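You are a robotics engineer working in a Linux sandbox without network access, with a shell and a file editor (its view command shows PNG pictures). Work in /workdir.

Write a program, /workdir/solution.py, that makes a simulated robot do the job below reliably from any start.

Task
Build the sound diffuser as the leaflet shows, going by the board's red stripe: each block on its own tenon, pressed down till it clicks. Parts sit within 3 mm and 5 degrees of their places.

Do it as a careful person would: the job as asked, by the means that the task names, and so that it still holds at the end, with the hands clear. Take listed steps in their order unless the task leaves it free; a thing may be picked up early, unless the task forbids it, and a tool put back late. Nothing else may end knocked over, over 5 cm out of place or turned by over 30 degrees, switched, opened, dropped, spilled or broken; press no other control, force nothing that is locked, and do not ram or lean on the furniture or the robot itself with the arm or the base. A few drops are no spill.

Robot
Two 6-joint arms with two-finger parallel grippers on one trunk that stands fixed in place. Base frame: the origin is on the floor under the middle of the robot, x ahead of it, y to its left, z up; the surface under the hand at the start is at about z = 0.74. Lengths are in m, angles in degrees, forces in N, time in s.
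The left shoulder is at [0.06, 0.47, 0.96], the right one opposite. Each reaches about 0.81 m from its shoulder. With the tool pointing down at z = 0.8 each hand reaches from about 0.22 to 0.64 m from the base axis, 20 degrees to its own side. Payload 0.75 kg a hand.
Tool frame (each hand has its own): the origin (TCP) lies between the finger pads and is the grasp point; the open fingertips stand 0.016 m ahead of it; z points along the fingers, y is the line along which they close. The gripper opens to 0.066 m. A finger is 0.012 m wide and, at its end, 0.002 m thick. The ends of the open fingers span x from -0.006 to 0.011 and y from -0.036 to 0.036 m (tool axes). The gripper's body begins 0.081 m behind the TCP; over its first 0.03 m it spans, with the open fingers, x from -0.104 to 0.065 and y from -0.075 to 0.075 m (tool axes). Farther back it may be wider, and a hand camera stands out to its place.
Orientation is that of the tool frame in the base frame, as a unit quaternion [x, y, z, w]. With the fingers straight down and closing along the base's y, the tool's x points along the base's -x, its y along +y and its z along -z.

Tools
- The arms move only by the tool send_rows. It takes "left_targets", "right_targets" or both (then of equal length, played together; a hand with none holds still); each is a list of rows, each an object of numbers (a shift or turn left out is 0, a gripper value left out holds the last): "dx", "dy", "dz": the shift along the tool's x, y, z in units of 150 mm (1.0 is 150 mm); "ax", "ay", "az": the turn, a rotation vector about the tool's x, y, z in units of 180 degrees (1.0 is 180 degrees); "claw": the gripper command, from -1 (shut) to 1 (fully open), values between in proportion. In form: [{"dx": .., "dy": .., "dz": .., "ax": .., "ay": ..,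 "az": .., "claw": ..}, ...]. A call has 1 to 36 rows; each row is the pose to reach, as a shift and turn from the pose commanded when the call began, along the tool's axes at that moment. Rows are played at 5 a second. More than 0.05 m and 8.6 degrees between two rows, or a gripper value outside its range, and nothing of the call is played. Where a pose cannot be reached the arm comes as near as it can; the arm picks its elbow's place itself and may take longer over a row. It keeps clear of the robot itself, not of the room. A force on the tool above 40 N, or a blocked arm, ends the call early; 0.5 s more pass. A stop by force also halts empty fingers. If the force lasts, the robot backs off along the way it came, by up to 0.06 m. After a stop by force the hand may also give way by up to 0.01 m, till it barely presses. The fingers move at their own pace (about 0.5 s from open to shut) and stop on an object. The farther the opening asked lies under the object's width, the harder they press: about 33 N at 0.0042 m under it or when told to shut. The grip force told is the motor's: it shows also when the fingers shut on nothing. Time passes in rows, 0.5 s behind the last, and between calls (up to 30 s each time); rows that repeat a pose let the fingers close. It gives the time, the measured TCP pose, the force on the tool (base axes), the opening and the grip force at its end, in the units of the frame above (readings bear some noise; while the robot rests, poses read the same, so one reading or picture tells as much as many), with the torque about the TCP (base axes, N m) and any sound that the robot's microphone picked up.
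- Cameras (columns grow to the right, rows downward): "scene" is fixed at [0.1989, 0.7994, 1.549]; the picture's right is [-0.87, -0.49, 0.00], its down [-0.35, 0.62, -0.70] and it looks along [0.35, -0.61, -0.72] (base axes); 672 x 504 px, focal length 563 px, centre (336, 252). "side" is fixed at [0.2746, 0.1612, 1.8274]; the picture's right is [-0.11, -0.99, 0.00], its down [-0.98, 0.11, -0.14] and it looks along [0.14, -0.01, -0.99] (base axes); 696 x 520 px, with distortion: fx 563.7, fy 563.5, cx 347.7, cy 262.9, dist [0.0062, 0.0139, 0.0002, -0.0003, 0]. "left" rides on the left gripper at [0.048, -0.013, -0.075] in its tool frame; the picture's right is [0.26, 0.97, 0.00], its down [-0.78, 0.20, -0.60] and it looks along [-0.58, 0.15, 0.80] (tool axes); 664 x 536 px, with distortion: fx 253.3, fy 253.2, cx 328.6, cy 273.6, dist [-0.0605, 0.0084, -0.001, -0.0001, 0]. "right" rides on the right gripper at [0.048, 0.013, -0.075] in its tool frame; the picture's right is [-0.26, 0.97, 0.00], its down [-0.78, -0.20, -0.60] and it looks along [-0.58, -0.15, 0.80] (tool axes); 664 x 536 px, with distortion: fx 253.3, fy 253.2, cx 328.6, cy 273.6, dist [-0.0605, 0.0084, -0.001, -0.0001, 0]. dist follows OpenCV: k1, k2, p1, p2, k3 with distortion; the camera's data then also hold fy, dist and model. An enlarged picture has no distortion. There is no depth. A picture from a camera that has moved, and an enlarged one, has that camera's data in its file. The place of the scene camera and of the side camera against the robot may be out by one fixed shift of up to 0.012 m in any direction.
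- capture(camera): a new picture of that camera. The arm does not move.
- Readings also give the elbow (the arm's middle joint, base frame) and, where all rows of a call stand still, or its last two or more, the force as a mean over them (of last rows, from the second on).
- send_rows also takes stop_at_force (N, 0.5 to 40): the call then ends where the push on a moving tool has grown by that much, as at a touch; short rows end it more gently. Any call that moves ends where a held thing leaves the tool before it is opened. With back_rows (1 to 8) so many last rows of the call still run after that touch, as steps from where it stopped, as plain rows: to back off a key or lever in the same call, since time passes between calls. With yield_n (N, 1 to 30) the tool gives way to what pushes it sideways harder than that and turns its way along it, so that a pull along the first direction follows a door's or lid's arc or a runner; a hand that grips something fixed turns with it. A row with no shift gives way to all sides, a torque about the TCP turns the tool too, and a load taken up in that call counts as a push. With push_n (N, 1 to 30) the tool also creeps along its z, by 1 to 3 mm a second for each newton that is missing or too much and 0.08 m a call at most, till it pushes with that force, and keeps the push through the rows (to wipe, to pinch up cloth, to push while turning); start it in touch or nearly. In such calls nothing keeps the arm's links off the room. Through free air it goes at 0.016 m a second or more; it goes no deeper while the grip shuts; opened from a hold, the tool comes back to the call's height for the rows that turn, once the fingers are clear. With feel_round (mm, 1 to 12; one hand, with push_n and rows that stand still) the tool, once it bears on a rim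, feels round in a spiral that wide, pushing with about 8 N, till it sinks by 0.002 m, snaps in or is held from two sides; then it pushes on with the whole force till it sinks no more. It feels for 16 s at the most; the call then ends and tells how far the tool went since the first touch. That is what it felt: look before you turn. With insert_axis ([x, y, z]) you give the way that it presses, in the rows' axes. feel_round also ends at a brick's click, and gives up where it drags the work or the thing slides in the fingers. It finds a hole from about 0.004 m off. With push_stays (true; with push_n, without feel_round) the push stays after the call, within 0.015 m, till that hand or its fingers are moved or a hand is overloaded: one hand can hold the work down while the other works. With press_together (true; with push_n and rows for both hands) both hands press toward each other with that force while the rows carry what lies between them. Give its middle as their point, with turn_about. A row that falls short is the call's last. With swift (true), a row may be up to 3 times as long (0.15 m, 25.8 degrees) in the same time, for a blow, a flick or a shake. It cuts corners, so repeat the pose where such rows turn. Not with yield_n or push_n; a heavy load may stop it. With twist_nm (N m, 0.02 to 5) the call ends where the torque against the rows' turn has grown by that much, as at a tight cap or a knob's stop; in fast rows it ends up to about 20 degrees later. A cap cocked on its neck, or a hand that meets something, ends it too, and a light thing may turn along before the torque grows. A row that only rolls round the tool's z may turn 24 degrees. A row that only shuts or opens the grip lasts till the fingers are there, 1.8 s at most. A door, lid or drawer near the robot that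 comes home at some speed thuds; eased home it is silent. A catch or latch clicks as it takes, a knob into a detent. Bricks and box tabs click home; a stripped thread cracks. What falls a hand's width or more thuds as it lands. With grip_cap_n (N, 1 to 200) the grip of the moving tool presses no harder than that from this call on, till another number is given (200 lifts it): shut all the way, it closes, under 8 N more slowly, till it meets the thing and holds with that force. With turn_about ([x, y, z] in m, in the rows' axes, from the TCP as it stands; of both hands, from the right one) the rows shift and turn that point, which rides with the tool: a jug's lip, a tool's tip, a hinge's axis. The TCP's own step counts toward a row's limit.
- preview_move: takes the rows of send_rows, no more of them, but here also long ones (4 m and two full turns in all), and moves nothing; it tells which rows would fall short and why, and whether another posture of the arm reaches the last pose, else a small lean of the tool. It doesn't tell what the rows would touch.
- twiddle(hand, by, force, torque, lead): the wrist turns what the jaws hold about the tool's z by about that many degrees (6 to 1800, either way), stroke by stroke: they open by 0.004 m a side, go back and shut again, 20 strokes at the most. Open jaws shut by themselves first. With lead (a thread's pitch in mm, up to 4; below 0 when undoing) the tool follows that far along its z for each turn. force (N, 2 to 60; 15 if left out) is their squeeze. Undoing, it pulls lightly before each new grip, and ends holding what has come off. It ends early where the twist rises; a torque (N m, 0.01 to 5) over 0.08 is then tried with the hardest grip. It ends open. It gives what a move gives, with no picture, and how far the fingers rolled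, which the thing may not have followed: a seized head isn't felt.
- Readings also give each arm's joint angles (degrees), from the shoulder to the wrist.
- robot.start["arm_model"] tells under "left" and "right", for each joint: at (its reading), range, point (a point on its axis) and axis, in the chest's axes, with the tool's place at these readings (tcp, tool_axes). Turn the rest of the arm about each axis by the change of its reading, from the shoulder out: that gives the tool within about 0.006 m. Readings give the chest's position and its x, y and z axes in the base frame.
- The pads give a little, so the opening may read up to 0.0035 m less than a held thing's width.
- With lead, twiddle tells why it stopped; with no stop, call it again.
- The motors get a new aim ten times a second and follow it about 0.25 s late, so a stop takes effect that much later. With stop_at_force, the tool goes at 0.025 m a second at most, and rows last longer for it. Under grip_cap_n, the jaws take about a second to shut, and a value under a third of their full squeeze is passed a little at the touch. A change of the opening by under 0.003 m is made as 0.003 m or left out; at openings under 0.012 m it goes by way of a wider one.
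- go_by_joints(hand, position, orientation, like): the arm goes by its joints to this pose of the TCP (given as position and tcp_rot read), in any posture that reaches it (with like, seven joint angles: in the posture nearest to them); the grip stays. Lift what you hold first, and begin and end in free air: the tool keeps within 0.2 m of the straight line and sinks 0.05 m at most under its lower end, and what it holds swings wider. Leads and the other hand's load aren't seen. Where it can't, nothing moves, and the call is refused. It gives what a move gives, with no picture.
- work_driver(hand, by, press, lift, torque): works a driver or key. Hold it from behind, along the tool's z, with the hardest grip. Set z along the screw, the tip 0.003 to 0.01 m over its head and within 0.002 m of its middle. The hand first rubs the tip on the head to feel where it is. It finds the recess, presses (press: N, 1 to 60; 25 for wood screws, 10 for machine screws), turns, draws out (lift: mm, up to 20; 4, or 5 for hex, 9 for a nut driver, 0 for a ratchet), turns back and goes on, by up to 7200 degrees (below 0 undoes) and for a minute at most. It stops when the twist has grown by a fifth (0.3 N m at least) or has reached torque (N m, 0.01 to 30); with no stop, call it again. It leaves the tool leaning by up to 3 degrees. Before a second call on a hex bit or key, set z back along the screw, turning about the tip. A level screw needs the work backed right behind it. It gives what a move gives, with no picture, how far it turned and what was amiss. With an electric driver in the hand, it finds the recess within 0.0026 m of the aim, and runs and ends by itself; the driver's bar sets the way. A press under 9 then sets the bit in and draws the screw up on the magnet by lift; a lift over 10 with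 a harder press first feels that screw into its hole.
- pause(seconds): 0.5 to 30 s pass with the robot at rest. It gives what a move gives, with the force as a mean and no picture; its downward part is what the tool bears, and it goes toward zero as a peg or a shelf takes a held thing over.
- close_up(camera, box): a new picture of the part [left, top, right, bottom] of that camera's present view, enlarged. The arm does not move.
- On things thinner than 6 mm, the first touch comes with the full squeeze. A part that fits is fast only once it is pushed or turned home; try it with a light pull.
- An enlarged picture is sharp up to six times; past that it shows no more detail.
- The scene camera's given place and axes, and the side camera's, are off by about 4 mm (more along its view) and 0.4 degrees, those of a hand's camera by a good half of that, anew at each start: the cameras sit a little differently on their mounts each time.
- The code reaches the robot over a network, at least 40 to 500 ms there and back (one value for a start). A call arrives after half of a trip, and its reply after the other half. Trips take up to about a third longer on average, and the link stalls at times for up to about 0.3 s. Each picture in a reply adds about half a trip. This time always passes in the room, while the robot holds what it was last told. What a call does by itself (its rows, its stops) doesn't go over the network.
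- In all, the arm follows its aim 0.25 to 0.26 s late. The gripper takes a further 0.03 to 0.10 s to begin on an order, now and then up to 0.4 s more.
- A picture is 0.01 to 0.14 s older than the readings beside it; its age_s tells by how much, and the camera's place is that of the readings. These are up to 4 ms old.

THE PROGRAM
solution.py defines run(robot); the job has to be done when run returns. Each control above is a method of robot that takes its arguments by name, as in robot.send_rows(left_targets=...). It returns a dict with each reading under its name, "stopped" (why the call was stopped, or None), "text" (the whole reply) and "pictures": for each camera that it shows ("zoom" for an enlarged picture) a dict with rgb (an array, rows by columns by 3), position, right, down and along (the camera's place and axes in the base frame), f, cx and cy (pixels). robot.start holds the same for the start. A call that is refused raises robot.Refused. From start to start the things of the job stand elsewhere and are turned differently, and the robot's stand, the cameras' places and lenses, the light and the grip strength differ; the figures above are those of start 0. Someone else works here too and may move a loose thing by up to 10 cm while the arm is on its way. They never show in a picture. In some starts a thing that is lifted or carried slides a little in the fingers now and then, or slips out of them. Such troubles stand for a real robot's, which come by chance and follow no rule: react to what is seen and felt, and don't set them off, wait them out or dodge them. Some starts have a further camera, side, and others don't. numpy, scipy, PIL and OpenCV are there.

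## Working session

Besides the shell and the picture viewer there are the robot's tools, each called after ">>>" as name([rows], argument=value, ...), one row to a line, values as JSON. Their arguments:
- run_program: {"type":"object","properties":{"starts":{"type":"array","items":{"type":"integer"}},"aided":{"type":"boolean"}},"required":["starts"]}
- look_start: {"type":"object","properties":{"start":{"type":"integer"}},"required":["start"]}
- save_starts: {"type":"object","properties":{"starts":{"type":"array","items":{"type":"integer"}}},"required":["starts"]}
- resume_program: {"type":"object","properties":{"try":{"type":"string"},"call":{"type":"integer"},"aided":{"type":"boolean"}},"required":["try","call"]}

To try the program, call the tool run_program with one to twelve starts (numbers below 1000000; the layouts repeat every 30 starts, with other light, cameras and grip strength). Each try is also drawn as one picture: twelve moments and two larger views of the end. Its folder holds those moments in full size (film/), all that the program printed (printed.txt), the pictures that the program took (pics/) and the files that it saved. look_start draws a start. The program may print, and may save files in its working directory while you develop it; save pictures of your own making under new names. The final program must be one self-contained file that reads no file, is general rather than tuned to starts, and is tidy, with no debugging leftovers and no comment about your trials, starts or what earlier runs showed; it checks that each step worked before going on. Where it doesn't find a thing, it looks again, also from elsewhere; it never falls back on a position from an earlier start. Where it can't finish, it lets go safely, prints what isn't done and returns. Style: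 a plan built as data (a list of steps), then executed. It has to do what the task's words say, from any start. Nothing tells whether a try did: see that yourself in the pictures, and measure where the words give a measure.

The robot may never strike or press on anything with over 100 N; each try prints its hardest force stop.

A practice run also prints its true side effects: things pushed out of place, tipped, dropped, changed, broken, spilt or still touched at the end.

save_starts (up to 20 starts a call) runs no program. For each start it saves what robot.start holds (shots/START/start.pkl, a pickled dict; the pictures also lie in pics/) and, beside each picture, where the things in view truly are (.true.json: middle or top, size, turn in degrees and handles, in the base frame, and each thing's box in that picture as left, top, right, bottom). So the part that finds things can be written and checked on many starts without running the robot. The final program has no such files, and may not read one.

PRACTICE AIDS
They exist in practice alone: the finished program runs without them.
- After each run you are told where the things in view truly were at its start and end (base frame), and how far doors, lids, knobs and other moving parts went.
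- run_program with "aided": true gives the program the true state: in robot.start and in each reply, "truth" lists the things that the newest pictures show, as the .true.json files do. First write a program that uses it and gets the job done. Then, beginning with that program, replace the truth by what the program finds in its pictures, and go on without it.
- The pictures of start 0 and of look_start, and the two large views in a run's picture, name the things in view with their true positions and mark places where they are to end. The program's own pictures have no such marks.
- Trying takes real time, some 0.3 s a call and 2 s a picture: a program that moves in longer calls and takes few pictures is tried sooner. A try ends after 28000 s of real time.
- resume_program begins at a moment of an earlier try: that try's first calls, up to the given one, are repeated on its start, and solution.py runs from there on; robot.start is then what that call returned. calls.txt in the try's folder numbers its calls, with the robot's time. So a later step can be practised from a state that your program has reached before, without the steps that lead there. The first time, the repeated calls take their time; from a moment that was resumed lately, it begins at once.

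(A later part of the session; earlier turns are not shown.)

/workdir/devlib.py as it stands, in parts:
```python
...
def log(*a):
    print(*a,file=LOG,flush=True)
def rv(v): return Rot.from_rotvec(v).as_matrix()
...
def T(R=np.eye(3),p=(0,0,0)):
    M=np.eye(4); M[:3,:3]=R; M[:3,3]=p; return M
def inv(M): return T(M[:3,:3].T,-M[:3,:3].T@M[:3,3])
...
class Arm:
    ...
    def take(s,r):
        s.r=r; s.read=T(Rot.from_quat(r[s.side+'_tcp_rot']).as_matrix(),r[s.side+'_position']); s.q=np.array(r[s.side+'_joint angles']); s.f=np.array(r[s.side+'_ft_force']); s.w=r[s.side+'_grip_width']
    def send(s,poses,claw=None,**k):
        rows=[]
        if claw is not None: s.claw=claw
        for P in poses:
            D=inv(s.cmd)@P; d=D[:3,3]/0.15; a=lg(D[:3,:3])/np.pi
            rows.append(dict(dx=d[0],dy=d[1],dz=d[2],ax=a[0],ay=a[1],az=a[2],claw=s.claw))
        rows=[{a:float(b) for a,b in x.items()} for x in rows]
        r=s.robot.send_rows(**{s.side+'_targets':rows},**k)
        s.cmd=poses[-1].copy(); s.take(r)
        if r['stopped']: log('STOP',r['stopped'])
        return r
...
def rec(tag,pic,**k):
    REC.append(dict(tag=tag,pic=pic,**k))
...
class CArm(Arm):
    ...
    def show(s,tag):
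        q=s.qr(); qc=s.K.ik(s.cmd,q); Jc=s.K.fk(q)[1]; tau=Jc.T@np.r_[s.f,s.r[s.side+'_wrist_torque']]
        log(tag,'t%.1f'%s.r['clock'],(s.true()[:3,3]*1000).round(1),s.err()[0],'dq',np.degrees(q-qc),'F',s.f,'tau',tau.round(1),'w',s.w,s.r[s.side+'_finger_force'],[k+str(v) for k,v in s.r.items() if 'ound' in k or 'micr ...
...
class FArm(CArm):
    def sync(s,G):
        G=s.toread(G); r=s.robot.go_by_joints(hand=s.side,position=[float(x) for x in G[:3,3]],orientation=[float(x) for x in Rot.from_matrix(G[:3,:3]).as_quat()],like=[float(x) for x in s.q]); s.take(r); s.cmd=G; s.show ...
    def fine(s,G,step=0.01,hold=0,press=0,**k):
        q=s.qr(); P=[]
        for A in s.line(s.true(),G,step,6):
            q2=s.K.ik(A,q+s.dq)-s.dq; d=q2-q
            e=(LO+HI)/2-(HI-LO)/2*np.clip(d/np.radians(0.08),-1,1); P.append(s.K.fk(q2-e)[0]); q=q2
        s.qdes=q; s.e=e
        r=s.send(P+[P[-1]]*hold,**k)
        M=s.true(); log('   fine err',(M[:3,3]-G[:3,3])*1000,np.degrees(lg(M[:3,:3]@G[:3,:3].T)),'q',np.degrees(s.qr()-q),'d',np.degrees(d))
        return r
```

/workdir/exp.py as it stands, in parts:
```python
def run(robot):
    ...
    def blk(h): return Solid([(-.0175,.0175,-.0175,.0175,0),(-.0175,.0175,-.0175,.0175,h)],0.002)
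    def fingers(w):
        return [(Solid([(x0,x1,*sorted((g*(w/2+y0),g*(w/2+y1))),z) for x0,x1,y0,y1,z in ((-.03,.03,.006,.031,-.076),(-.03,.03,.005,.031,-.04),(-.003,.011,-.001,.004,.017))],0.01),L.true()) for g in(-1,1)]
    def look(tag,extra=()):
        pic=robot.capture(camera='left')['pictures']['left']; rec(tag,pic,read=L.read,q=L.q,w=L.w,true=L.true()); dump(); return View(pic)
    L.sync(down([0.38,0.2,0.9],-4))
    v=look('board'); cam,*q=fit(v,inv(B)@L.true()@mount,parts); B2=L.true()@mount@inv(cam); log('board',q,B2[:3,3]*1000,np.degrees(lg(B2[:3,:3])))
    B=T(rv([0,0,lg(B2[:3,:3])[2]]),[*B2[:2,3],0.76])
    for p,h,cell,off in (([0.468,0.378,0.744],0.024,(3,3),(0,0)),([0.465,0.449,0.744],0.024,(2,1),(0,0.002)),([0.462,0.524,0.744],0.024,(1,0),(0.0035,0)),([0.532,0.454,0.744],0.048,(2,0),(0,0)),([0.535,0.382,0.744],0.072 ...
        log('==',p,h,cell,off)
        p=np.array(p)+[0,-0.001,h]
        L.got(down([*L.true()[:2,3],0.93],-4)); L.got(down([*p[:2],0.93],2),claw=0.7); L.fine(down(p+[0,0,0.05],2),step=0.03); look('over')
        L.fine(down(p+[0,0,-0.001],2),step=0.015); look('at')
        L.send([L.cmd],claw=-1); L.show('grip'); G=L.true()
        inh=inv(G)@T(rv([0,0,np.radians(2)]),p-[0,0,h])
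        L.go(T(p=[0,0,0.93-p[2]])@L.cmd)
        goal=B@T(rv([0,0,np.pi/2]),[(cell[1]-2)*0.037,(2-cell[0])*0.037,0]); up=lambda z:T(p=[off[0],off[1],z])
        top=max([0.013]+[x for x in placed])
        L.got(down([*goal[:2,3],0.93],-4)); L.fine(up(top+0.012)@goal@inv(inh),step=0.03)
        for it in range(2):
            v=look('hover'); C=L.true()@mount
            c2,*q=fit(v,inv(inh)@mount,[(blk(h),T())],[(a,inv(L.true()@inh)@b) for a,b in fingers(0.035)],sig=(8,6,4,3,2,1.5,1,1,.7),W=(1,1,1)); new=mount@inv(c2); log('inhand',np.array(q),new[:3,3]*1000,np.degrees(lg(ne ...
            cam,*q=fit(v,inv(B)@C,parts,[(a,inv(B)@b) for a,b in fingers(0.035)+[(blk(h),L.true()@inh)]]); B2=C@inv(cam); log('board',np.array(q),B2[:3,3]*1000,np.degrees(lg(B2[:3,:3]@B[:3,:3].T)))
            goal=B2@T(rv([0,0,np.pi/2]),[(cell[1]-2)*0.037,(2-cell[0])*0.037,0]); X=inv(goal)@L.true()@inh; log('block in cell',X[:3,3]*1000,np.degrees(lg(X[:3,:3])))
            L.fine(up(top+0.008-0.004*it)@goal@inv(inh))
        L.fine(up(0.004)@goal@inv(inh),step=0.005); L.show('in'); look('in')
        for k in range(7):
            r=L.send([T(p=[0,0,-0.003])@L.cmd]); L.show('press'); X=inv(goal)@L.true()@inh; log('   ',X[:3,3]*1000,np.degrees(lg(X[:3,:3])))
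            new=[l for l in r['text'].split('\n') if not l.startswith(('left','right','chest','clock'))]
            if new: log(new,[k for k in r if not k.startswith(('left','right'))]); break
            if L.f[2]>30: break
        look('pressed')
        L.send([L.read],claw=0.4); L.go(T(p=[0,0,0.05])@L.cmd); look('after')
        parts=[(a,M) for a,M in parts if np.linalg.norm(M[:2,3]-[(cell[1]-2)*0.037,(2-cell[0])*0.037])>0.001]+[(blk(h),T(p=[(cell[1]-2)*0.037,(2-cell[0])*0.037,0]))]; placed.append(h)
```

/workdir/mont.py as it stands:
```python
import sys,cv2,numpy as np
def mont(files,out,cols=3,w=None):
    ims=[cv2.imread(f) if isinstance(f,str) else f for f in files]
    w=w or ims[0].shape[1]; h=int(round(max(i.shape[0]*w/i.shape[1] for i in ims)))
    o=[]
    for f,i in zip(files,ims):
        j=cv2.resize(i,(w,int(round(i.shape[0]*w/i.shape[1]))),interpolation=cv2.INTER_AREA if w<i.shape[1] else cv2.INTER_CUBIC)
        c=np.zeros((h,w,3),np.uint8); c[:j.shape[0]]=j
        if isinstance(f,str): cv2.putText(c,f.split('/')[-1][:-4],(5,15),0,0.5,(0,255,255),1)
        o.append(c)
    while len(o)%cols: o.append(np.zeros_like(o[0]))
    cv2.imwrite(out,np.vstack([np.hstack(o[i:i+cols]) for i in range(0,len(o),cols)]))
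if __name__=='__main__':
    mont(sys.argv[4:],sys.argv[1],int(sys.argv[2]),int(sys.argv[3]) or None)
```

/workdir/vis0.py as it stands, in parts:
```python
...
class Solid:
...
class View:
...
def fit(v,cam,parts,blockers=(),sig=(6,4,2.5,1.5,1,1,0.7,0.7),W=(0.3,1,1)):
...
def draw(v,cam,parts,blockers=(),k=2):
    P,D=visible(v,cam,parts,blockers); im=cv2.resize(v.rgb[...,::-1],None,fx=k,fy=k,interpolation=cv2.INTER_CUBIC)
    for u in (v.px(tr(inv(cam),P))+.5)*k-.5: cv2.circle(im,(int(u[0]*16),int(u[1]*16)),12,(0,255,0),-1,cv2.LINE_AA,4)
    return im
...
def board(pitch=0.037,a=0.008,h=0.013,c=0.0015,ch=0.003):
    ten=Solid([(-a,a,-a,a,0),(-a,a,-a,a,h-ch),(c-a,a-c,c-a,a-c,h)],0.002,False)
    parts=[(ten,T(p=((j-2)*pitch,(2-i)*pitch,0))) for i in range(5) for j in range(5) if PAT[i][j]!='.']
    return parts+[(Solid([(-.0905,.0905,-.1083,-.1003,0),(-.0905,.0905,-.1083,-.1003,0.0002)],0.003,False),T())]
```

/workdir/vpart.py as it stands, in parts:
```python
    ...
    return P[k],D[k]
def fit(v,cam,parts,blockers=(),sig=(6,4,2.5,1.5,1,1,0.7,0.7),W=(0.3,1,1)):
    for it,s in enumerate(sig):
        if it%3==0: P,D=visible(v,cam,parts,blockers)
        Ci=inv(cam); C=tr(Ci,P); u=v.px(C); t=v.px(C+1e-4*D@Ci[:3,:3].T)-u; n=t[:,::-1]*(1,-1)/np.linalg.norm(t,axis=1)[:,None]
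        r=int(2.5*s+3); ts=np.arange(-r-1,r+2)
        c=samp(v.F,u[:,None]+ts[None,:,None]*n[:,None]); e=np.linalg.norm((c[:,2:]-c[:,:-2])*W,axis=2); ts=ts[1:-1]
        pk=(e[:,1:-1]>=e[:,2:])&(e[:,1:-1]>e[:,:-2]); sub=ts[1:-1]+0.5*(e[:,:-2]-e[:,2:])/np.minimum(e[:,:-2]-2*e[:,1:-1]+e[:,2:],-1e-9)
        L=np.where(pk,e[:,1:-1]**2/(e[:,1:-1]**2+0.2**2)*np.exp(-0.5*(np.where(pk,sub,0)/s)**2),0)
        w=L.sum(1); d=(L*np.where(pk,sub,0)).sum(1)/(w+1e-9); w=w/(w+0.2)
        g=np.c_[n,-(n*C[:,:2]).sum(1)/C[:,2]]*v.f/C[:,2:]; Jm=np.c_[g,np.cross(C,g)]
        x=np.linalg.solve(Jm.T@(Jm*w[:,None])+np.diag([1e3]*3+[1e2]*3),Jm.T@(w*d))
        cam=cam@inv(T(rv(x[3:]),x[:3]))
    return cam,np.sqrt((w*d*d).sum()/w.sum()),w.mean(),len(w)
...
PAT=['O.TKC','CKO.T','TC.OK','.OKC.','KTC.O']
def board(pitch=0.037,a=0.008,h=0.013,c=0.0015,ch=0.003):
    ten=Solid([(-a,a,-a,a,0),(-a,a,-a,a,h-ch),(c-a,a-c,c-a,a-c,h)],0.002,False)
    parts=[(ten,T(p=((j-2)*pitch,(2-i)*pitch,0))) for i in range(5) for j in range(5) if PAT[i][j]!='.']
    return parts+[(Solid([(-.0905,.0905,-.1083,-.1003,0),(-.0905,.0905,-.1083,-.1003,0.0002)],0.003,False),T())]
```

```bash
cd /workdir; d=$(ls -d runs/* | tail -1); echo $d; cat $d/log.txt | tr -s ' ' | cut -c1-170
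```

```text
runs/007_start0
sync t50.4 [375.7 201. 895.5] [-4.3 1. -4.5] dq [ 0.17 -0.08 1.08 0.24 -0.64 0.2 ] F [-10.6 8.6 -0.1] tau [0. 0.7 4.3 0.2 2.5 0. ] w 0.0329 0.0 []
board [np.float64(0.4838086188786567), np.float64(0.6344261232485917), 864] [408.02 193.19 760.86] [ 0.02 -0.11 -93.79]
== [0.468, 0.378, 0.744] 0.024 (3, 3) (0, 0)
 fine err [-3.42 2.77 -7.27] [0.34 0.98 0.03] q [-0.21 0.81 0.34 -0.15 -0.13 -0.08] d [-0.02 3.08 1.11 0.05 -4.32 -0.06]
 fine err [-4.89 0.84 -6.91] [ 0.17 1.05 -0.24] q [ 0. 0.78 0.34 0.1 -0.07 -0.31] d [ 0.07 1.95 0.1 0.05 -2.39 0.02]
grip t57.7 [463.2 375.6 760. ] [ 0. -1.2 0.1] dq [ 0.04 0.1 -0.22 0.37 0.27 -0.37] F [-2.4 -0.5 10.7] tau [ 0.4 -3.9 -1.1 0.2 0.6 0. ] w 0.0343 32.8 []
 fine err [-3.86 2.1 -8.27] [ 0.68 0.58 -0.13] q [ 0.2 0.83 0.49 -0.07 -0.44 0.1 ] d [ 0.07 2.86 0.75 0.16 -3.58 -0.03]
inhand [ 0.26 0.76 109. ] [-7.04 -0.24 15.96] [ 1.09 -0.29 -0.62]
board [ 0.48 0.69 435. ] [408.12 194.28 759.98] [ 0.01 -0.4 0.05]
block in cell [-2.16 -0.58 16.9 ] [-0.47 0.73 0.46]
 fine err [-1.9 1.07 -4.62] [ 0.35 0.28 -0.02] q [ 0.1 0.48 0.24 -0.06 -0.28 0.12] d [ 0.16 -0.43 -0.2 -1.08 0.4 0.4 ]
inhand [ 0.27 0.77 109. ] [-7.02 -0.28 15.93] [0.08 0. 0. ]
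board [ 0.5 0.68 433. ] [408.02 194.1 760.06] [-0.03 -0.39 0.08]
block in cell [-1.88 1.2 16.28] [ 0.29 0.29 -0.05]
 fine err [-0.53 0.38 -0.8 ] [ 0.18 -0.06 -0.04] q [ 0.09 0.05 0.11 -0.22 -0.07 0.2 ] d [-0.07 0.01 -0.21 0.02 -0.22 -0.04]
 fine err [-0.52 0.78 -2.82] [ 0.22 0.02 -0.11] q [ 0.04 0.31 0.12 -0.19 -0.26 0.06] d [-0.03 0.52 0.02 0.07 -0.57 -0.06]
in t65.8 [361.4 160.8 777. ] [ 0.8 -1.1 3.5] dq [ 0.12 -0.39 -0.13 -0.26 0.24 0.2 ] F [-0.9 -1. 12.1] tau [ 0.6 -5. -2.4 0.1 0.3 -0. ] w 0.0343 32.8 []
press t66.8 [361.5 160.7 776.9] [ 0.9 -1.2 6.4] dq [ 0.08 -0.78 -0.12 -0.14 0.54 0.07] F [-0.6 1.9 16.2] tau [-0.4 -6.4 -2.5 -0.2 0.8 0. ] w 0.0343 32.9 []
 [-0.44 0.68 1.09] [ 0.1 0.03 -0.1 ]
press t67.6 [361.8 160.5 776.8] [ 1.2 -1.5 9.3] dq [ 0.08 -1.18 -0.1 -0.12 0.75 0.16] F [-3.4 3.1 20.9] tau [ 0.2 -7.9 -2.4 -0.1 1.3 -0.1] w 0.0343 33.0 []
 [-0.08 0.39 1.01] [-0.01 -0.09 0.02]
press t68.4 [362. 160.5 776.8] [ 1.4 -1.5 12.3] dq [ 0.06 -1.55 -0.14 -0.11 1.16 0.01] F [-8.8 8.4 25.5] tau [ 0.2 -8.4 -0.3 -0. 2.9 -0. ] w 0.0343 32.9 []
 [0.12 0.39 1.01] [-0.01 -0.09 -0.09]
press t69.1 [362.3 160.5 776.8] [ 1.6 -1.5 15.2] dq [ 0.03 -1.99 -0.03 -0.09 1.33 -0.03] F [-6.6 5.1 31.1] tau [ 0.5 -11.5 -3.1 0.1 2.2 -0. ] w 0.0343 32.9 []
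 [0.37 0.39 0.93] [-0.12 -0.21 -0.09]
STOP stopped in row 1 (left hand): the force on the tool passed its limit at 40 N (the readings are from after the stop); the commanded pose is now the measured one
== [0.465, 0.449, 0.744] 0.024 (2, 1) (0, 0.002)
 fine err [-1.05 -0.99 -1.65] [-0.74 0.12 0.18] q [-0.22 0.1 0.24 0.97 -0.26 -0.67] d [ 0.04 3.33 1.19 -0.26 -4.51 0.23]
 fine err [-1.24 -2.87 -1.62] [-0.67 0.23 0.14] q [ 0.08 0.17 0.11 1.02 -0.1 -0.54] d [ 0.05 1.72 0.05 -0.27 -1.79 0.2 ]
grip t78.7 [463.5 445. 764.7] [ 2.1 -3.1 3.9] dq [ 0.07 -0.44 -0.25 1.08 0.3 -0.56] F [-0.9 0.8 4.8] tau [-0.4 -1.6 -0.4 -0. 0.3 0.1] w 0.0343 33.2 []
 fine err [-0.83 -0.37 0.37] [-0.09 -0.01 0.27] q [ 0.07 -0.14 0.17 0.09 -0.09 0.29] d [ 0.15 3.37 1. 0.04 -4.25 0.13]
inhand [ 0.33 0.73 109. ] [-4.83 0.09 21.43] [-0.21 -0.95 -1.22]
board [ 0.58 0.66 413. ] [407.17 194.58 761.18] [-0.13 0.48 -0.28]
block in cell [ 2.73 -2.83 34.51] [ 0.29 -1.43 1.77]
 fine err [-2.01 0.82 -0.73] [-0.2 0.45 -0.07] q [-0.14 -0.08 0.34 0.52 0.02 -0.53] d [-0.86 0.16 0.31 1.19 0.67 -3.36]
inhand [ 0.32 0.71 109. ] [-4.74 -0.05 21.36] [0.35 0.12 0.16]
board [ 0.56 0.65 393. ] [407.19 194.67 761.24] [-0.32 0.39 -0.29]
block in cell [-2.68 2.16 31.38] [-0.4 0.66 -0.2 ]
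 fine err [-0.28 -0.15 0.18] [-0.03 -0.01 0.04] q [ 0.03 -0.05 0.05 0.02 -0.02 0.05] d [ 0.24 0.5 -0.09 -0.82 -0.82 0.93]
 fine err [ 0.1 -1.41 0.96] [-0.31 -0.15 -0.09] q [ 0.07 -0.15 0.03 0.24 -0.18 -0.19] d [-0.01 0.62 0.07 0.01 -0.69 -0.04]
in t87.2 [405.8 232.8 787.4] [ 3.3 -4. 8. ] dq [ 0.08 -0.85 -0.49 0.35 0.32 -0.14] F [-1.7 -0.6 5.9] tau [ 0.6 -2.1 -0.7 0.2 0.4 -0. ] w 0.0343 33.3 []
press t88.1 [405.7 232.9 784. ] [ 3.2 -4. 7.6] dq [ 0.09 -0.82 -0.45 0.35 0.25 -0.14] F [-0.5 -0.1 5.3] tau [ 0.1 -1.8 -0.6 0.1 0.4 0. ] w 0.0343 32.7 []
 [0.03 0.5 1.58] [-0.29 -0.18 -0.08]
['stops so far: 1, the hardest at 40 N'] ['stopped', 'text', 'clock', 'chest position', 'chest axes', 'stops so far', 'pictures']
== [0.462, 0.524, 0.744] 0.024 (1, 0) (0.0035, 0)
 fine err [ 0.3 -3.9 -2.63] [-1. 0.18 -0.05] q [ 0.08 0.45 -0.13 1.26 -0.01 -0.79] d [ 0.03 3.24 1.23 -0.27 -4.45 0.25]
 fine err [-0.98 -4.34 -2.9 ] [-1.03 0.09 0.14] q [ 0.09 0.31 0.2 1.51 -0.29 -0.89] d [-0.02 1.63 0.15 -0.35 -1.86 0.24]
grip t98.2 [461.1 519.1 763.6] [ 3.8 -4.6 3.3] dq [ 0.14 -0.3 -0.37 1.75 0.14 -1.17] F [-5.4 -0.9 6.6] tau [ 0.1 -1.9 0.7 0. 0.8 -0. ] w 0.0343 32.9 []
 fine err [-2.45 -2.23 0.27] [-0.14 0.16 -0.14] q [ 0.31 -0.16 0.22 0.25 0.01 0.03] d [ 0.04 3.34 0.81 0.14 -4.16 -0.04]
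inhand [ 0.71 0.41 109. ] [-5.81 -2.55 16.8 ] [ 3.55 -14.74 5.48]
board [ 0.62 0.63 296. ] [406.94 194.7 761.97] [ 0.42 -0.07 -0.3 ]
block in cell [ 6.76 -9.86 36.61] [ -4.08 -14.67 -5. ]
 fine err [-1.64 0.02 -1.43] [-0.06 0.11 0.21] q [ 0.02 -0.06 0.45 0.17 -0.32 0.13] d [-0.72 3.18 -4.89 0.69 6.7 0.96]
inhand [ 0.65 0.45 109. ] [-5.7 -2.49 17.13] [0.62 2.04 0.45]
board [ 0.69 0.58 242. ] [407.46 194.45 761.98] [ 0.34 -0.11 -0.11]
block in cell [ 1.38 0.47 30.35] [-0.88 2.13 -0.14]
 fine err [-0.96 -0.15 -4.63] [0.26 0.36 0.1 ] q [ 0.09 0.63 -0.09 -0.03 -0.11 0.21] d [ 0.6 -0.61 1.33 -1.42 -2.43 1.4 ]
 fine err [ 0.12 -0.97 7.81] [-0.43 -0.23 -0.24] q [ 0. -1.02 0.12 0.23 0.51 -0.36] d [-0.02 0.5 0.12 0.02 -0.73 -0.08]
in t106.9 [451.2 265.9 792.4] [ 3.4 -3.4 15.4] dq [ 0.06 -1.72 -0.43 0.32 1.01 -0.16] F [-3.6 1.9 18. ] tau [ 0. -6.8 -1.8 -0. 2. -0.1] w 0.0343 33.3 []
press t107.8 [450.8 266.2 789.4] [ 3. -3.1 15.4] dq [ 0.01 -1.68 -0.46 0.42 1.21 -0.26] F [-3.3 1. 19.2] tau [ 0.3 -7.4 -2.2 0.1 2. -0.1] w 0.0347 33.3 []
 [ 3.29 -0.53 8.82] [-0.43 -0.03 -0.22]
['stops so far: 1, the hardest at 40 N'] ['stopped', 'text', 'clock', 'chest position', 'chest axes', 'stops so far', 'pictures']
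== [0.532, 0.454, 0.744] 0.048 (2, 0) (0, 0)
 fine err [-0.91 -2.34 -3.78] [-0.84 -0.01 0.32] q [-0.07 0.19 0.49 0.96 -0.72 -0.22] d [-0.02 2.76 1.45 -0.28 -4.12 0.14]
 fine err [-1.84 -2.05 -3.97] [-0.49 0.56 0.28] q [ 0.04 0.47 0.03 0.63 0.05 -0.05] d [ 0.02 1.33 0.2 -0.25 -1.52 0.08]
grip t117.4 [530.8 450.7 785.9] [ 2.6 -3.3 2.9] dq [ 0.03 -0.2 -0.32 1.01 -0.02 -0.39] F [ 7.9 -0.4 8.5] tau [ 0.1 -5. -4.6 -0. -1.2 -0. ] w 0.0339 33.3 []
 fine err [-1.47 -0.7 -0.56] [-0.1 0.01 0.2 ] q [ 0.14 -0.1 0.3 0.12 -0.25 0.27] d [ 0.1 2.72 2. 0.14 -5.15 0.14]
inhand [ 0.6 0.67 133. ] [-5.81 0.72 44.49] [-0.49 -0.55 -1.32]
board [ 0.54 0.64 413. ] [407.44 194.61 761. ] [-0.17 0.43 -0.3 ]
block in cell [ 2.95 -4.21 32.12] [ 0.59 -0.96 1.82]
 fine err [-1.27 -0.69 -0.69] [-0.12 0.34 0.21] q [0.04 0.09 0.02 0.33 0.13 0.05] d [-0.92 -0.29 0.52 1.16 0.44 -3.43]
inhand [ 0.57 0.68 133. ] [-5.63 0.53 44.28] [0.27 0.1 0.19]
board [ 0.56 0.63 420. ] [407.25 193.77 761.06] [-0.47 0.78 -0.39]
block in cell [-2.04 -0.5 31.84] [-0.09 0.11 0.11]
 fine err [ 1.27 -0.78 0.16] [-0.09 -0.12 -0.34] q [ 0. 0.13 -0.26 0.02 -0.01 -0.35] d [-0.05 0.61 -0.1 -0.15 -0.57 -0.09]
 fine err [ 5.05 0.14 14.8 ] [-0.91 -1.37 -0.13] q [-0.43 -2. -0.17 0.15 0.54 -0.64] d [-0. 0.57 0.2 0.02 -0.75 0.03]
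in t125.3 [413.2 268.5 823.6] [ 8.4 -2. 21.7] dq [-0.43 -2.7 -0.72 0.24 1.04 -0.86] F [-5.3 6.6 26.5] tau [-1.2 -9.3 -2.7 -0.2 1.9 -0. ] w 0.0339 33.0 []
press t126.3 [413.8 268.4 821.4] [ 9. -2.2 22.5] dq [-0.42 -2.78 -0.77 0.18 1.08 -0.81] F [-2.2 5.3 27. ] tau [-1.4 -9.9 -4.1 -0.3 1.2 -0.1] w 0.0343 32.7 []
 [ 6.63 -0.4 16.83] [-0.8 -1.55 -0.14]
['stops so far: 1, the hardest at 40 N'] ['stopped', 'text', 'clock', 'chest position', 'chest axes', 'stops so far', 'pictures']
== [0.535, 0.382, 0.744] 0.072 (3, 1) (0, 0.001)
 fine err [-0.31 0.01 -2. ] [-0.61 0.15 0.26] q [-0.25 0.13 0.19 0.69 -0.28 -0.27] d [-0. 1.89 1.29 -0.23 -3.05 0.06]
 fine err [-1.75 -0.6 -3.45] [-0.49 0.25 0.26] q [-0.11 0.17 0.46 0.62 -0.47 -0.17] d [ 0.06 1.2 0.47 -0.18 -1.68 0.08]
grip t135.5 [532.8 380. 810.9] [ 1.2 -1.5 4.2] dq [-0.17 -0.51 0. 0.89 -0.06 -0.4 ] F [-9.3 2.3 4.7] tau [-0.2 -1.2 1.8 -0.2 1.5 -0. ] w 0.0339 33.4 []
 fine err [ 1.08 -1.46 -1.61] [0.09 0.24 0.02] q [ 0.04 0.58 -0.51 0.09 0.18 0.01] d [ 0.06 0.79 2.39 0.12 -3.85 0.25]
inhand [ 0.52 0.72 157. ] [-5.44 0.38 68.78] [-0.08 -0.22 -0.12]
board [ 0.55 0.64 550. ] [407.41 194.27 762.17] [-0.13 -0.4 -0.43]
block in cell [ 4.54 -2.64 54.62] [0.26 0.43 0.57]
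 fine err [ 1.5 -1. -2.28] [-0.18 -0.16 0.15] q [-0.04 0.37 -0.05 0.06 -0.56 0.07] d [-0.09 -1.4 1.82 -0.02 -0.92 -0.66]
inhand [ 0.51 0.73 157. ] [-5.5 0.42 68.81] [-0.05 -0.03 0.08]
board [ 0.53 0.67 540. ] [407.19 194.02 761.41] [-0.28 -0.24 -0.39]
block in cell [ 2.25 0.01 54.47] [ 0.04 -0.35 0.03]
 fine err [ 0.25 -0.48 -1.12] [-0.32 -0.24 0.05] q [-0.02 -0.02 0.29 0.13 -0.65 -0.05] d [-0.08 0.1 0.39 0.26 -0.21 -0.25]
 fine err [ 0.6 0.25 -0.39] [-0.18 -0.12 -0.18] q [-0.12 -0.01 0.11 0.1 -0.3 -0.38] d [ 0. 0.57 0.2 -0. -0.74 -0.01]
in t144.1 [368.4 235.7 833.5] [ 3.2 -2.2 6.5] dq [-0.13 -0.71 -0.44 0.26 0.2 -0.43] F [ 1.3 -0.1 5. ] tau [-0.3 -1.8 -1.3 -0.1 0.1 0. ] w 0.0339 33.1 []
press t145.0 [368.6 235.6 831.3] [ 3.3 -2.4 7.3] dq [-0.08 -0.83 -0.43 0.18 0.22 -0.34] F [ 2.9 -1.4 5.4] tau [-0.3 -2.2 -2.2 -0.1 -0.4 0. ] w 0.0339 33.5 []
 [0.93 0.92 1.43] [-0.16 -0.25 -0.17]
['stops so far: 1, the hardest at 40 N'] ['stopped', 'text', 'clock', 'chest position', 'chest axes', 'stops so far', 'pictures']
== [0.599, 0.458, 0.744] 0.096 (1, 1) (0, 0)
 fine err [-0.05 -0.27 -3.59] [-0.48 0.43 0.06] q [-0.15 0.53 -0.27 0.5 0.16 -0.19] d [ 0.09 0.95 2.33 -0.37 -3.31 0.17]
 fine err [-0.25 -1.67 -5.91] [-0.54 0.78 0.07] q [-0.03 1. -0.7 0.58 0.47 -0.13] d [ 0.04 0.75 0.96 -0.13 -1.81 0.06]
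grip t154.1 [599. 455.5 831.9] [ 2.5 -2. 2.1] dq [-0.14 0.25 -0.92 0.97 0.46 -0.46] F [10.6 -0.8 8.1] tau [ 0.3 -5.3 -5. 0.1 -1.7 0. ] w 0.0339 32.6 []
 fine err [-1.73 0.27 -4. ] [0.15 0.67 0.11] q [-0.02 0.34 0.25 0.24 0.05 0.02] d [ 0.29 -1.57 -0.53 0.33 0.76 0.41]
inhand [ 0.45 0.72 181. ] [-5.39 1.17 90.05] [-0.44 -0.51 0.5 ]
board [ 0.63 0.56 751. ] [406.75 193.94 762.13] [ 0.07 -0.12 -0.41]
block in cell [ 2.8 -1.05 75.48] [0.46 0.29 0.01]
 fine err [ 0.92 -0.1 -3.52] [-0.22 0.04 0.15] q [-0.14 0.3 0.23 0.22 -0.6 -0.07] d [-0.15 -1.24 1.07 0.28 -0.29 -0.24]
inhand [ 0.41 0.72 181. ] [-5.4 1.15 90.14] [0.02 0.04 0.05]
board [ 0.61 0.55 766. ] [407.26 193.84 762.16] [ 0.13 -0.19 -0.38]
block in cell [ 0.64 -0.14 76.27] [-0.3 0.14 0.07]
 fine err [ 0.41 0.81 -1.94] [-0.18 -0.08 0.09] q [-0.17 -0.01 0.4 0.12 -0.55 -0.12] d [ 0.2 -0.06 0.14 -0.35 -0.07 0.22]
 fine err [ 0.42 0.66 -1.19] [-0.29 -0.27 -0. ] q [-0.14 -0.11 0.45 0.12 -0.71 -0.22] d [ 0.01 0.43 0.28 -0. -0.7 -0.01]
in t163.7 [443.2 229. 855.4] [ 2.7 -1.1 6.8] dq [-0.17 -0.81 -0.1 0.28 -0.21 -0.29] F [ 2.6 -0.9 5.1] tau [-0.3 -2.3 -2. -0.2 -0.3 -0. ] w 0.0339 33.2 []
press t164.7 [443.4 229.2 852.3] [ 2.9 -1. 6.7] dq [-0.2 -0.79 -0.12 0.28 -0.22 -0.32] F [ 2.6 -1.2 5.7] tau [-0.1 -2.6 -2.2 -0.1 -0.3 -0. ] w 0.0339 33.2 []
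 [ 1.04 0.42 -0.28] [-0.26 -0.29 0.01]
['stops so far: 1, the hardest at 40 N'] ['stopped', 'text', 'clock', 'chest position', 'chest axes', 'stops so far', 'pictures']
```

```bash
cd /workdir; python3 -c "
import pickle,cv2
from mont import mont
R=pickle.load(open('runs/007_start0/rec.pkl','rb'))
print([(i,r['tag']) for i,r in enumerate(R)])
ims=[]
for i in (2,3,6,15,16,17,31,38,41):
    im=R[i]['pic']['rgb'][...,::-1].copy(); cv2.putText(im,'%d %s'%(i,R[i]['tag']),(5,20),0,.7,(0,255,255),2); ims.append(im[:440])
mont(ims,'view/a.png',3)
"
```

```text
[(0, 'board'), (1, 'over'), (2, 'at'), (3, 'hover'), (4, 'hover'), (5, 'in'), (6, 'pressed'), (7, 'after'), (8, 'over'), (9, 'at'), (10, 'hover'), (11, 'hover'), (12, 'in'), (13, 'pressed'), (14, 'after'), (15, 'over'), (16, 'at'), (17, 'hover'), (18, 'hover'), (19, 'in'), (20, 'pressed'), (21, 'after'), (22, 'over'), (23, 'at'), (24, 'hover'), (25, 'hover'), (26, 'in'), (27, 'pressed'), (28, 'after'), (29, 'over'), (30, 'at'), (31, 'hover'), (32, 'hover'), (33, 'in'), (34, 'pressed'), (35, 'after'), (36, 'over'), (37, 'at'), (38, 'hover'), (39, 'hover'), (40, 'in'), (41, 'pressed'), (42, 'after')]
```

View /workdir/view/a.png

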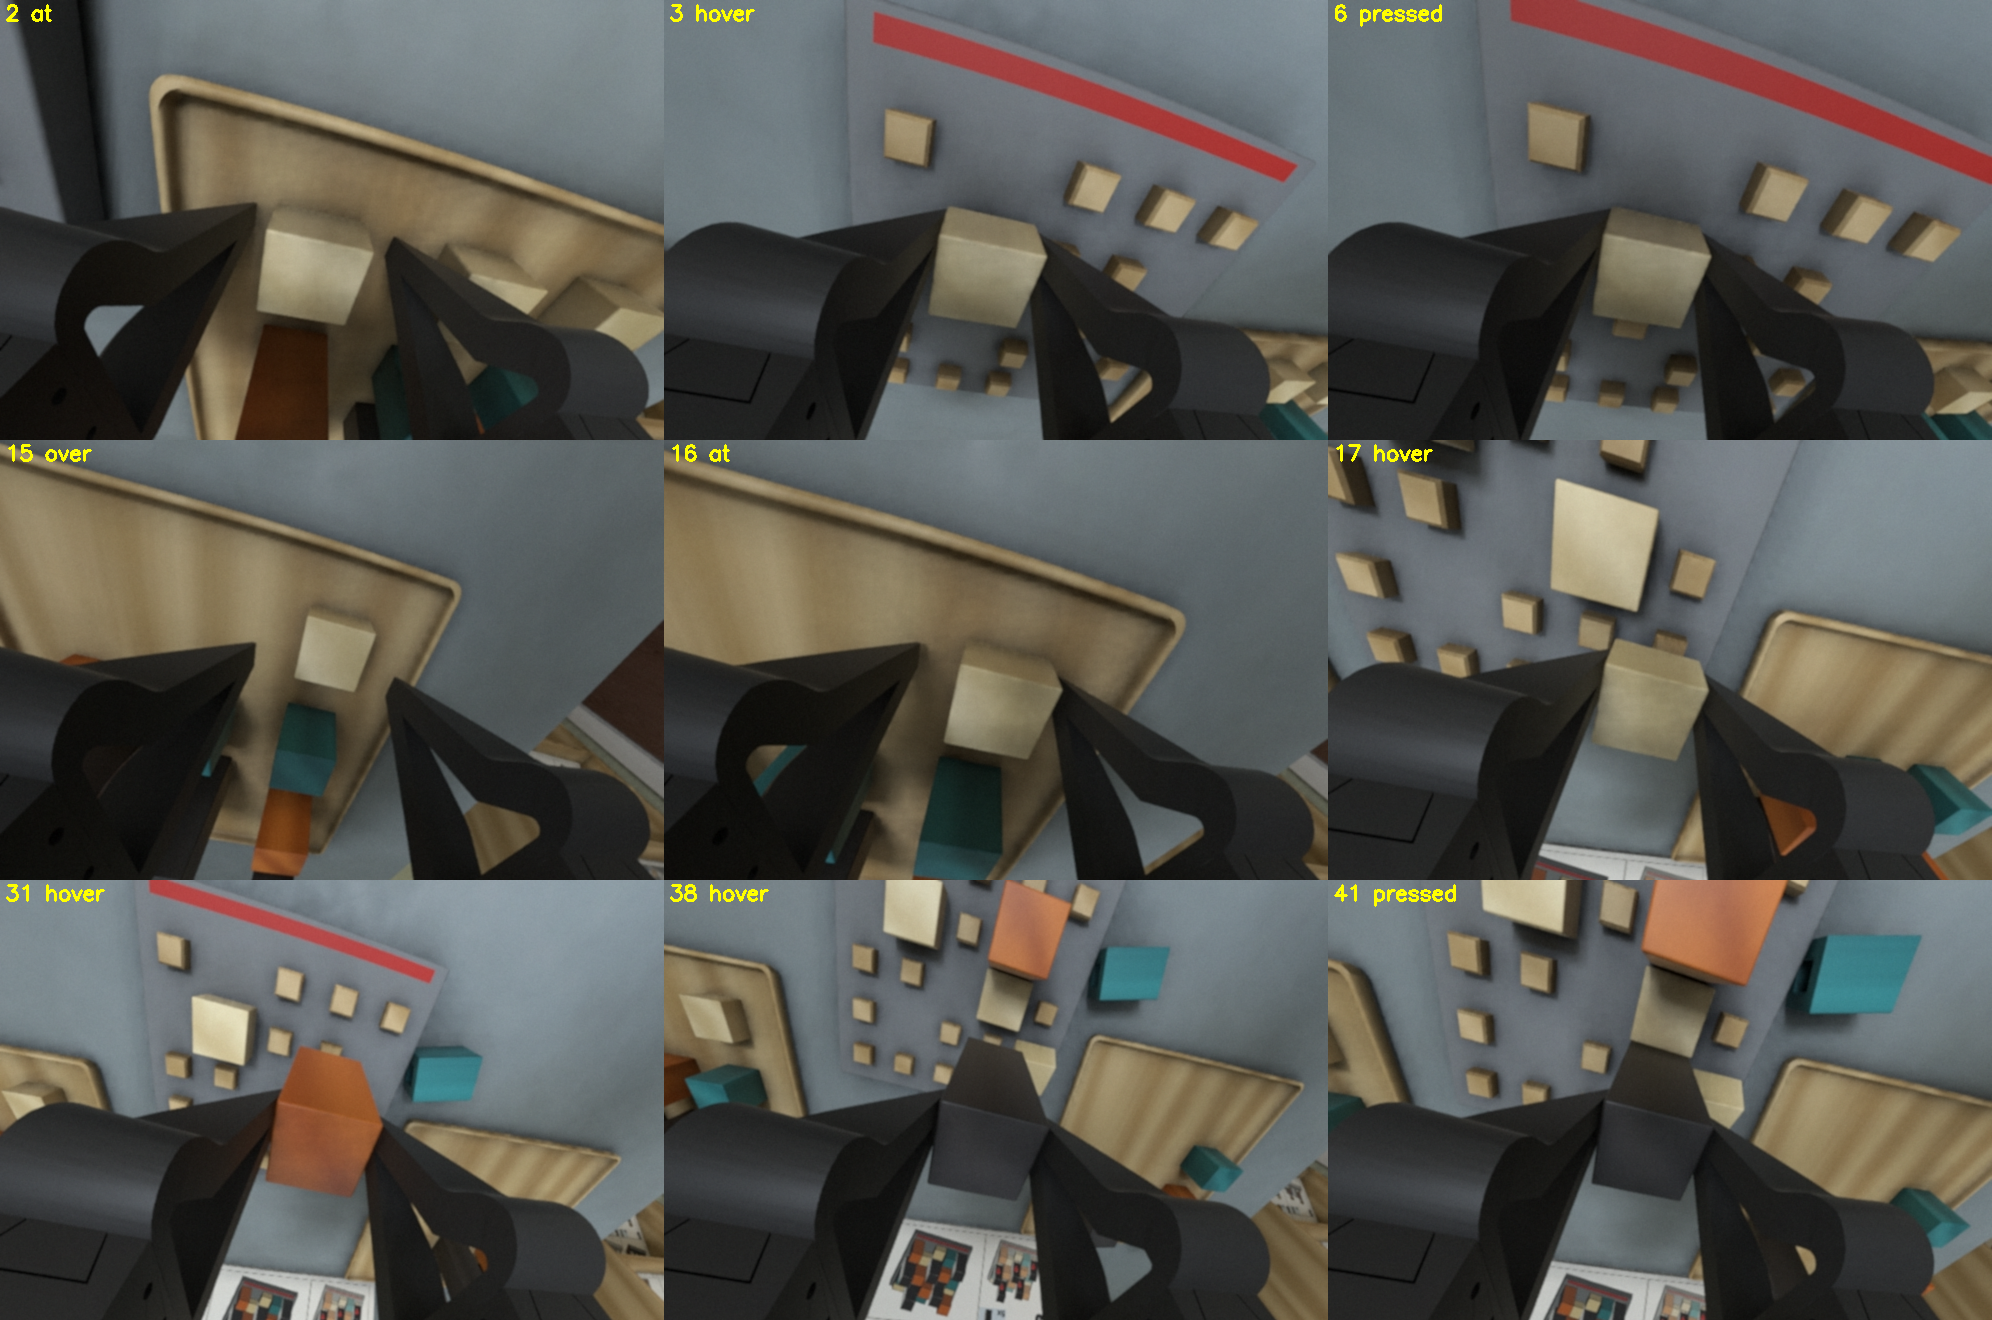

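```bash
cd /workdir
cat > a6.py <<'E'
from vis0 import *; from truth import *; from mont import mont
from scipy.optimize import minimize
np.set_printoptions(precision=2,suppress=True,linewidth=170)
D=pickle.load(open('hand5.pkl','rb'))[::3]; V=[(View(r['pic']),c) for r,c,p,q in D]
REC=pickle.load(open('runs/005_start0/rec.pkl','rb')); B=T(rv([0,0,np.radians(-94)]),[0.541,0.1956,0.76])
for i,d in ((2,(0.006,-0.010,0)),(3,(0.006,-0.010,0))):
    v=View(REC[i]['pic']); best=None
    for dx in (-.012,-.006,0,.006,.012):
      for dy in (-.012,-.006,0,.006,.012):
        cam=inv(B)@T(p=(dx,dy,0))@v.pose; cam,*q=fit(v,cam,board(),sig=(8,6,4,3,2,1.5,1,1,.7,.7))
        if best is None or q[1]>best[1]: best=(cam,q[1])
    print(best[1]); V.append((v,best[0]))
def cost(x):
    parts=board(0.037,*(np.array(x)/1000)); o=[]
    for k,(v,c) in enumerate(V):
        cam,*q=fit(v,c,parts,sig=(1.5,1,.7)); o.append(q[1])
    return o
for h in (8,9,10,11,12,13):
    for a in (7.8,8,8.2):
        o=cost([a,h,1.5,3]); print(h,a,np.round(np.mean(o[:-2]),3),np.round(o[-2:],3))
parts=board(0.037,.008,.010,.0015,.003); v,c=V[-1]; c=fit(v,c,parts,sig=(4,3,2,1.5,1,.7))[0]
cv2.imwrite('view/a.png',draw(v,c,[(Solid([(-.008,.008,-.008,.008,0),(-.008,.008,-.008,.008,.007),(-.0065,.0065,-.0065,.0065,.01)],0.001),M) for s,M in parts[:-1]]+parts[-1:]+[(Solid([(-.1,.1,-.112,.1,-.023),(-.1,.1,-.112,.1,0)],0.002),T())],k=3)[500:,:1700])
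E
python3 a6.py
```

```text
0.4504774840795916
0.4211638901129847
8 7.8 0.507 [0.33 0.36]
8 8 0.572 [0.34 0.39]
8 8.2 0.631 [0.33 0.38]
9 7.8 0.565 [0.32 0.35]
9 8 0.636 [0.34 0.39]
9 8.2 0.681 [0.34 0.38]
10 7.8 0.63 [0.33 0.36]
10 8 0.684 [0.39 0.4 ]
10 8.2 0.708 [0.44 0.4 ]
11 7.8 0.673 [0.42 0.35]
11 8 0.71 [0.47 0.47]
11 8.2 0.714 [0.48 0.48]
12 7.8 0.695 [0.47 0.45]
12 8 0.716 [0.49 0.5 ]
12 8.2 0.704 [0.46 0.42]
13 7.8 0.697 [0.47 0.43]
13 8 0.703 [0.45 0.43]
13 8.2 0.676 [0.39 0.38]
```

View /workdir/view/a.png

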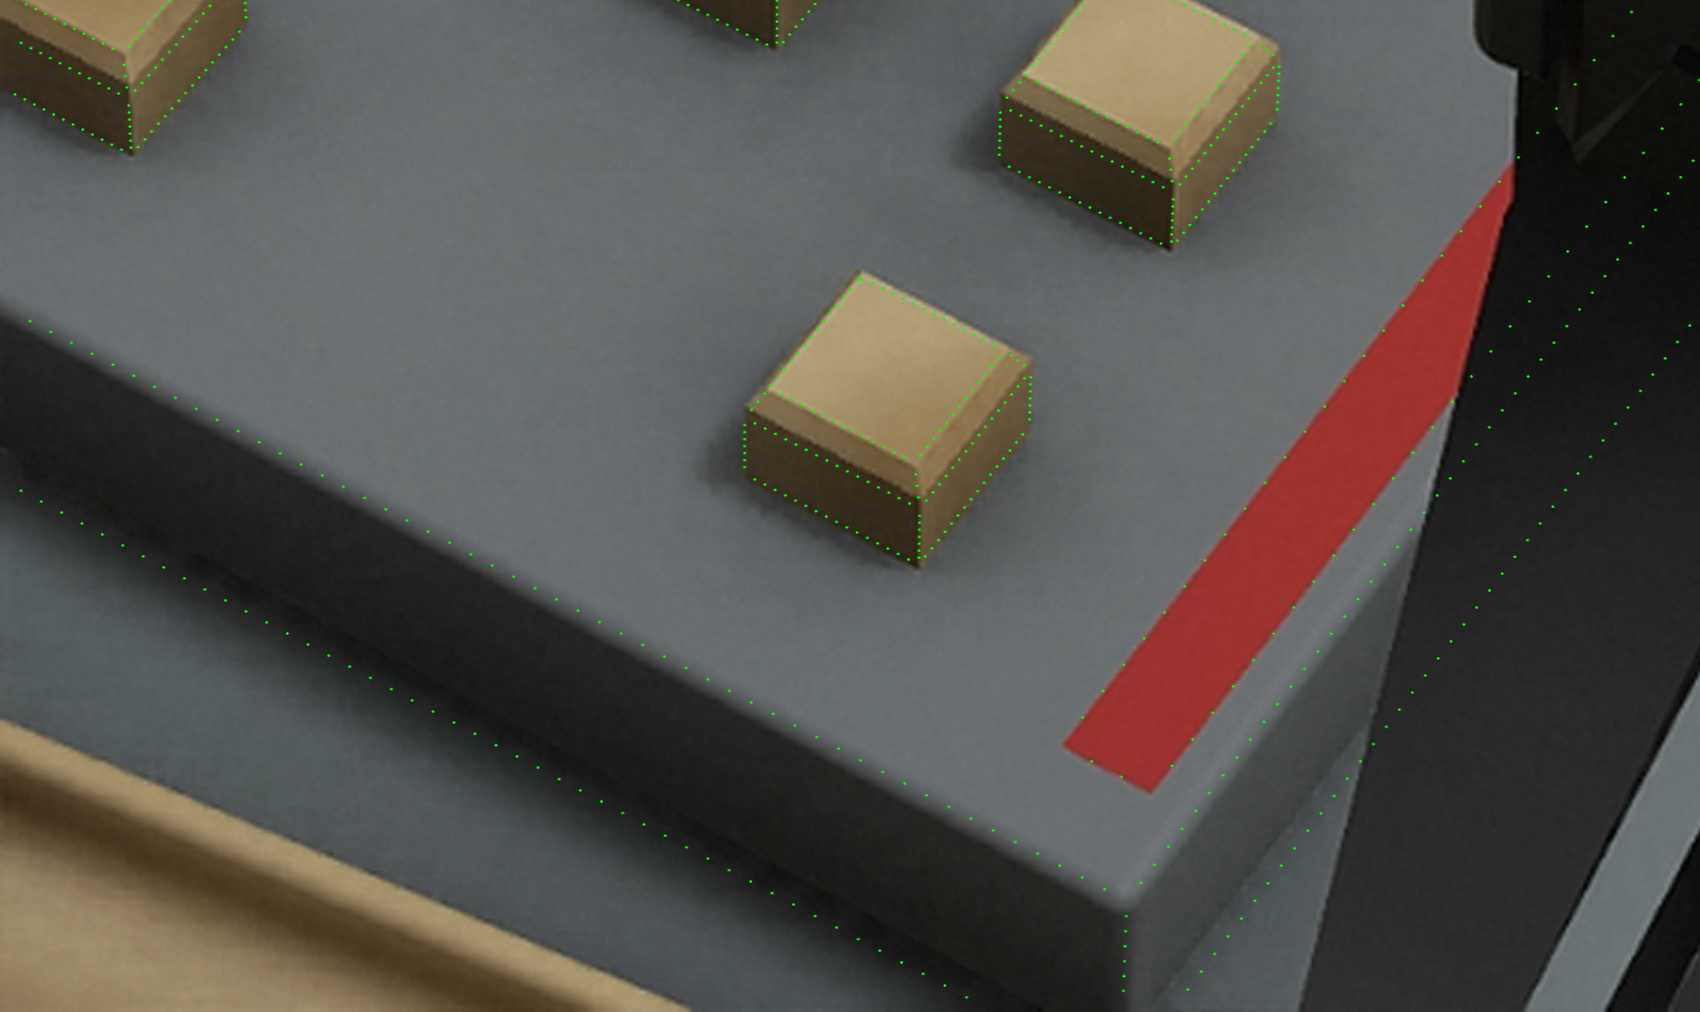

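```bash
cd /workdir
python3 - <<'E'
s=open('devlib.py').read()
s=s.replace("if r['stopped']: log('STOP',r['stopped'])","if r['stopped']: log('STOP',r['stopped']); s.cmd=s.read.copy()\n        new=[l for l in r['text'].split('\\n') if not l.startswith(('left','right','chest','clock','stops so'))]\n        if new: log('NEW',new,{k:v for k,v in r.items() if not k.startswith(('left','right','chest','text'))})")
s=s.replace("s.take(r); s.cmd=G; s.show('sync')","s.take(r); s.cmd=s.read.copy(); s.show('sync')")
s=s.replace("log('   fine err'","k.get('verbose') and log('   fine err'")
open('devlib.py','w').write(s)
s=open('vpart.py').read().replace("h=0.013,c=0.0015,ch=0.003","h=0.011,c=0.0015,ch=0.0022").replace("W=(0.3,1,1)):","W=(0.3,1,1),pr=(1e3,1e2)):").replace("[1e3]*3+[1e2]*3","[pr[0]]*3+[pr[1]]*3")
open('vpart.py','w').write(s)
s=open('exp.py').read()
s=s.replace("0.76]","0.762]").replace("[0.013]","[0.011]")
s=s.replace("(3,3),(0,0))","(3,3),(0,0))").replace("(2,1),(0,0.002))","(2,1),(0,0.003))").replace("(1,0),(0.0035,0))","(1,0),(0.002,0.002))").replace(",([0.532,0.454,0.744],0.048,(2,0),(0,0)),([0.535,0.382,0.744],0.072,(3,1),(0,0.001)),([0.599,0.458,0.744],0.096,(1,1),(0,0))",",([0.532,0.454,0.744],0.048,(0,2),(0.004,0))")
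s=s.replace("sig=(8,6,4,3,2,1.5,1,1,.7),W=(1,1,1))","sig=(8,6,4,3,2,1.5,1,1,.7),W=(1,1,1),pr=(1e3,1e5))").replace("p=np.array(p)+[0,-0.001,h]","p=np.array(p)+[0.002,-0.001,h]").replace("p-[0,0,h])","p-[0.002,0,h])")
s=s.replace("L.fine(up(0.004)@goal@inv(inh),step=0.005)","L.fine(up(0.008)@goal@inv(inh),step=0.005)")
s=s.replace("for k in range(7):","for k in range(10):").replace("[0,0,-0.003]","[0,0,-0.0025]").replace("L.f[2]>30","L.f[2]>24")
s=s.replace("            if new: log(new,[k for k in r if not k.startswith(('left','right'))]); break\n","")
s=s.replace("look('pressed')","look('pressed'); L.send([T(p=[0,0,0.014])@L.read]); L.show('pull'); log(r['text'] if cell==(3,3) else '')")
open('exp.py','w').write(s)
E
cat devlib.py vpart.py exp.py > solution.py
```

```text
(no output)
```

>>> resume_program(try="006_start0", call=53)

```text
start 0: the program ran to its end; ended at 148 s after 112 calls; force stops 0; side effects: none; picture: runs/008_start0/film.png
truly, at the start (base frame, m): diffuser board middle [0.535, 0.196, 0.756], turned -94.0 degrees; low block middle [0.462, 0.524, 0.756], turned -88.0 degrees; low block middle [0.47, -0.023, 0.756], turned -90.0 degrees; low block middle [0.465, 0.449, 0.756], turned -88.0 degrees; low block middle [0.353, -0.107, 0.752], turned -79.0 degrees; low block middle [0.468, 0.378, 0.756], turned -88.0 degrees; short block middle [0.455, -0.182, 0.761], turned 48.0 degrees; short block middle [0.529, 0.525, 0.768], turned -88.0 degrees; short block middle [0.537, -0.025, 0.768], turned -90.0 degrees; short block middle [0.532, 0.454, 0.768], turned -88.0 degrees; medium block middle [0.537, -0.094, 0.78], turned -90.0 degrees; medium block middle [0.535, 0.382, 0.78], turned -88.0 degrees; medium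 block middle [0.537, -0.167, 0.78], turned -90.0 degrees; medium block middle [0.596, 0.528, 0.78], turned -88.0 degrees; medium block middle [0.604, -0.025, 0.78], turned -90.0 degrees; tall block middle [0.599, 0.458, 0.792], turned -88.0 degrees
truly, at the end (base frame, m): diffuser board middle [0.4, 0.199, 0.756], turned -95.0 degrees; low block middle [0.459, 0.269, 0.78], turned -92.0 degrees; low block middle [0.47, -0.023, 0.756], turned -90.0 degrees; low block middle [0.404, 0.246, 0.782], turned -100.0 degrees; low block middle [0.353, -0.107, 0.752], turned -79.0 degrees; low block middle [0.366, 0.165, 0.775], turned -95.0 degrees; short block middle [0.455, -0.182, 0.761], turned 48.0 degrees; short block middle [0.529, 0.525, 0.768], turned -88.0 degrees; short block middle [0.537, -0.025, 0.768], turned -90.0 degrees; short block middle [0.49, 0.192, 0.791], turned -95.0 degrees; medium block middle [0.537, -0.094, 0.78], turned -90.0 degrees; medium block middle [0.535, 0.382, 0.78], turned -88.0 degrees; medium block middle [0.537, -0.167, 0.78], turned -90.0 degrees; medium block middle [0.595, 0.528, 0.78], turned -88.0 degrees; medium block middle [0.604, -0.025, 0.78], turned -90.0 degrees; tall block middle [0.599, 0.457, 0.792], turned -88.0 degrees
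```

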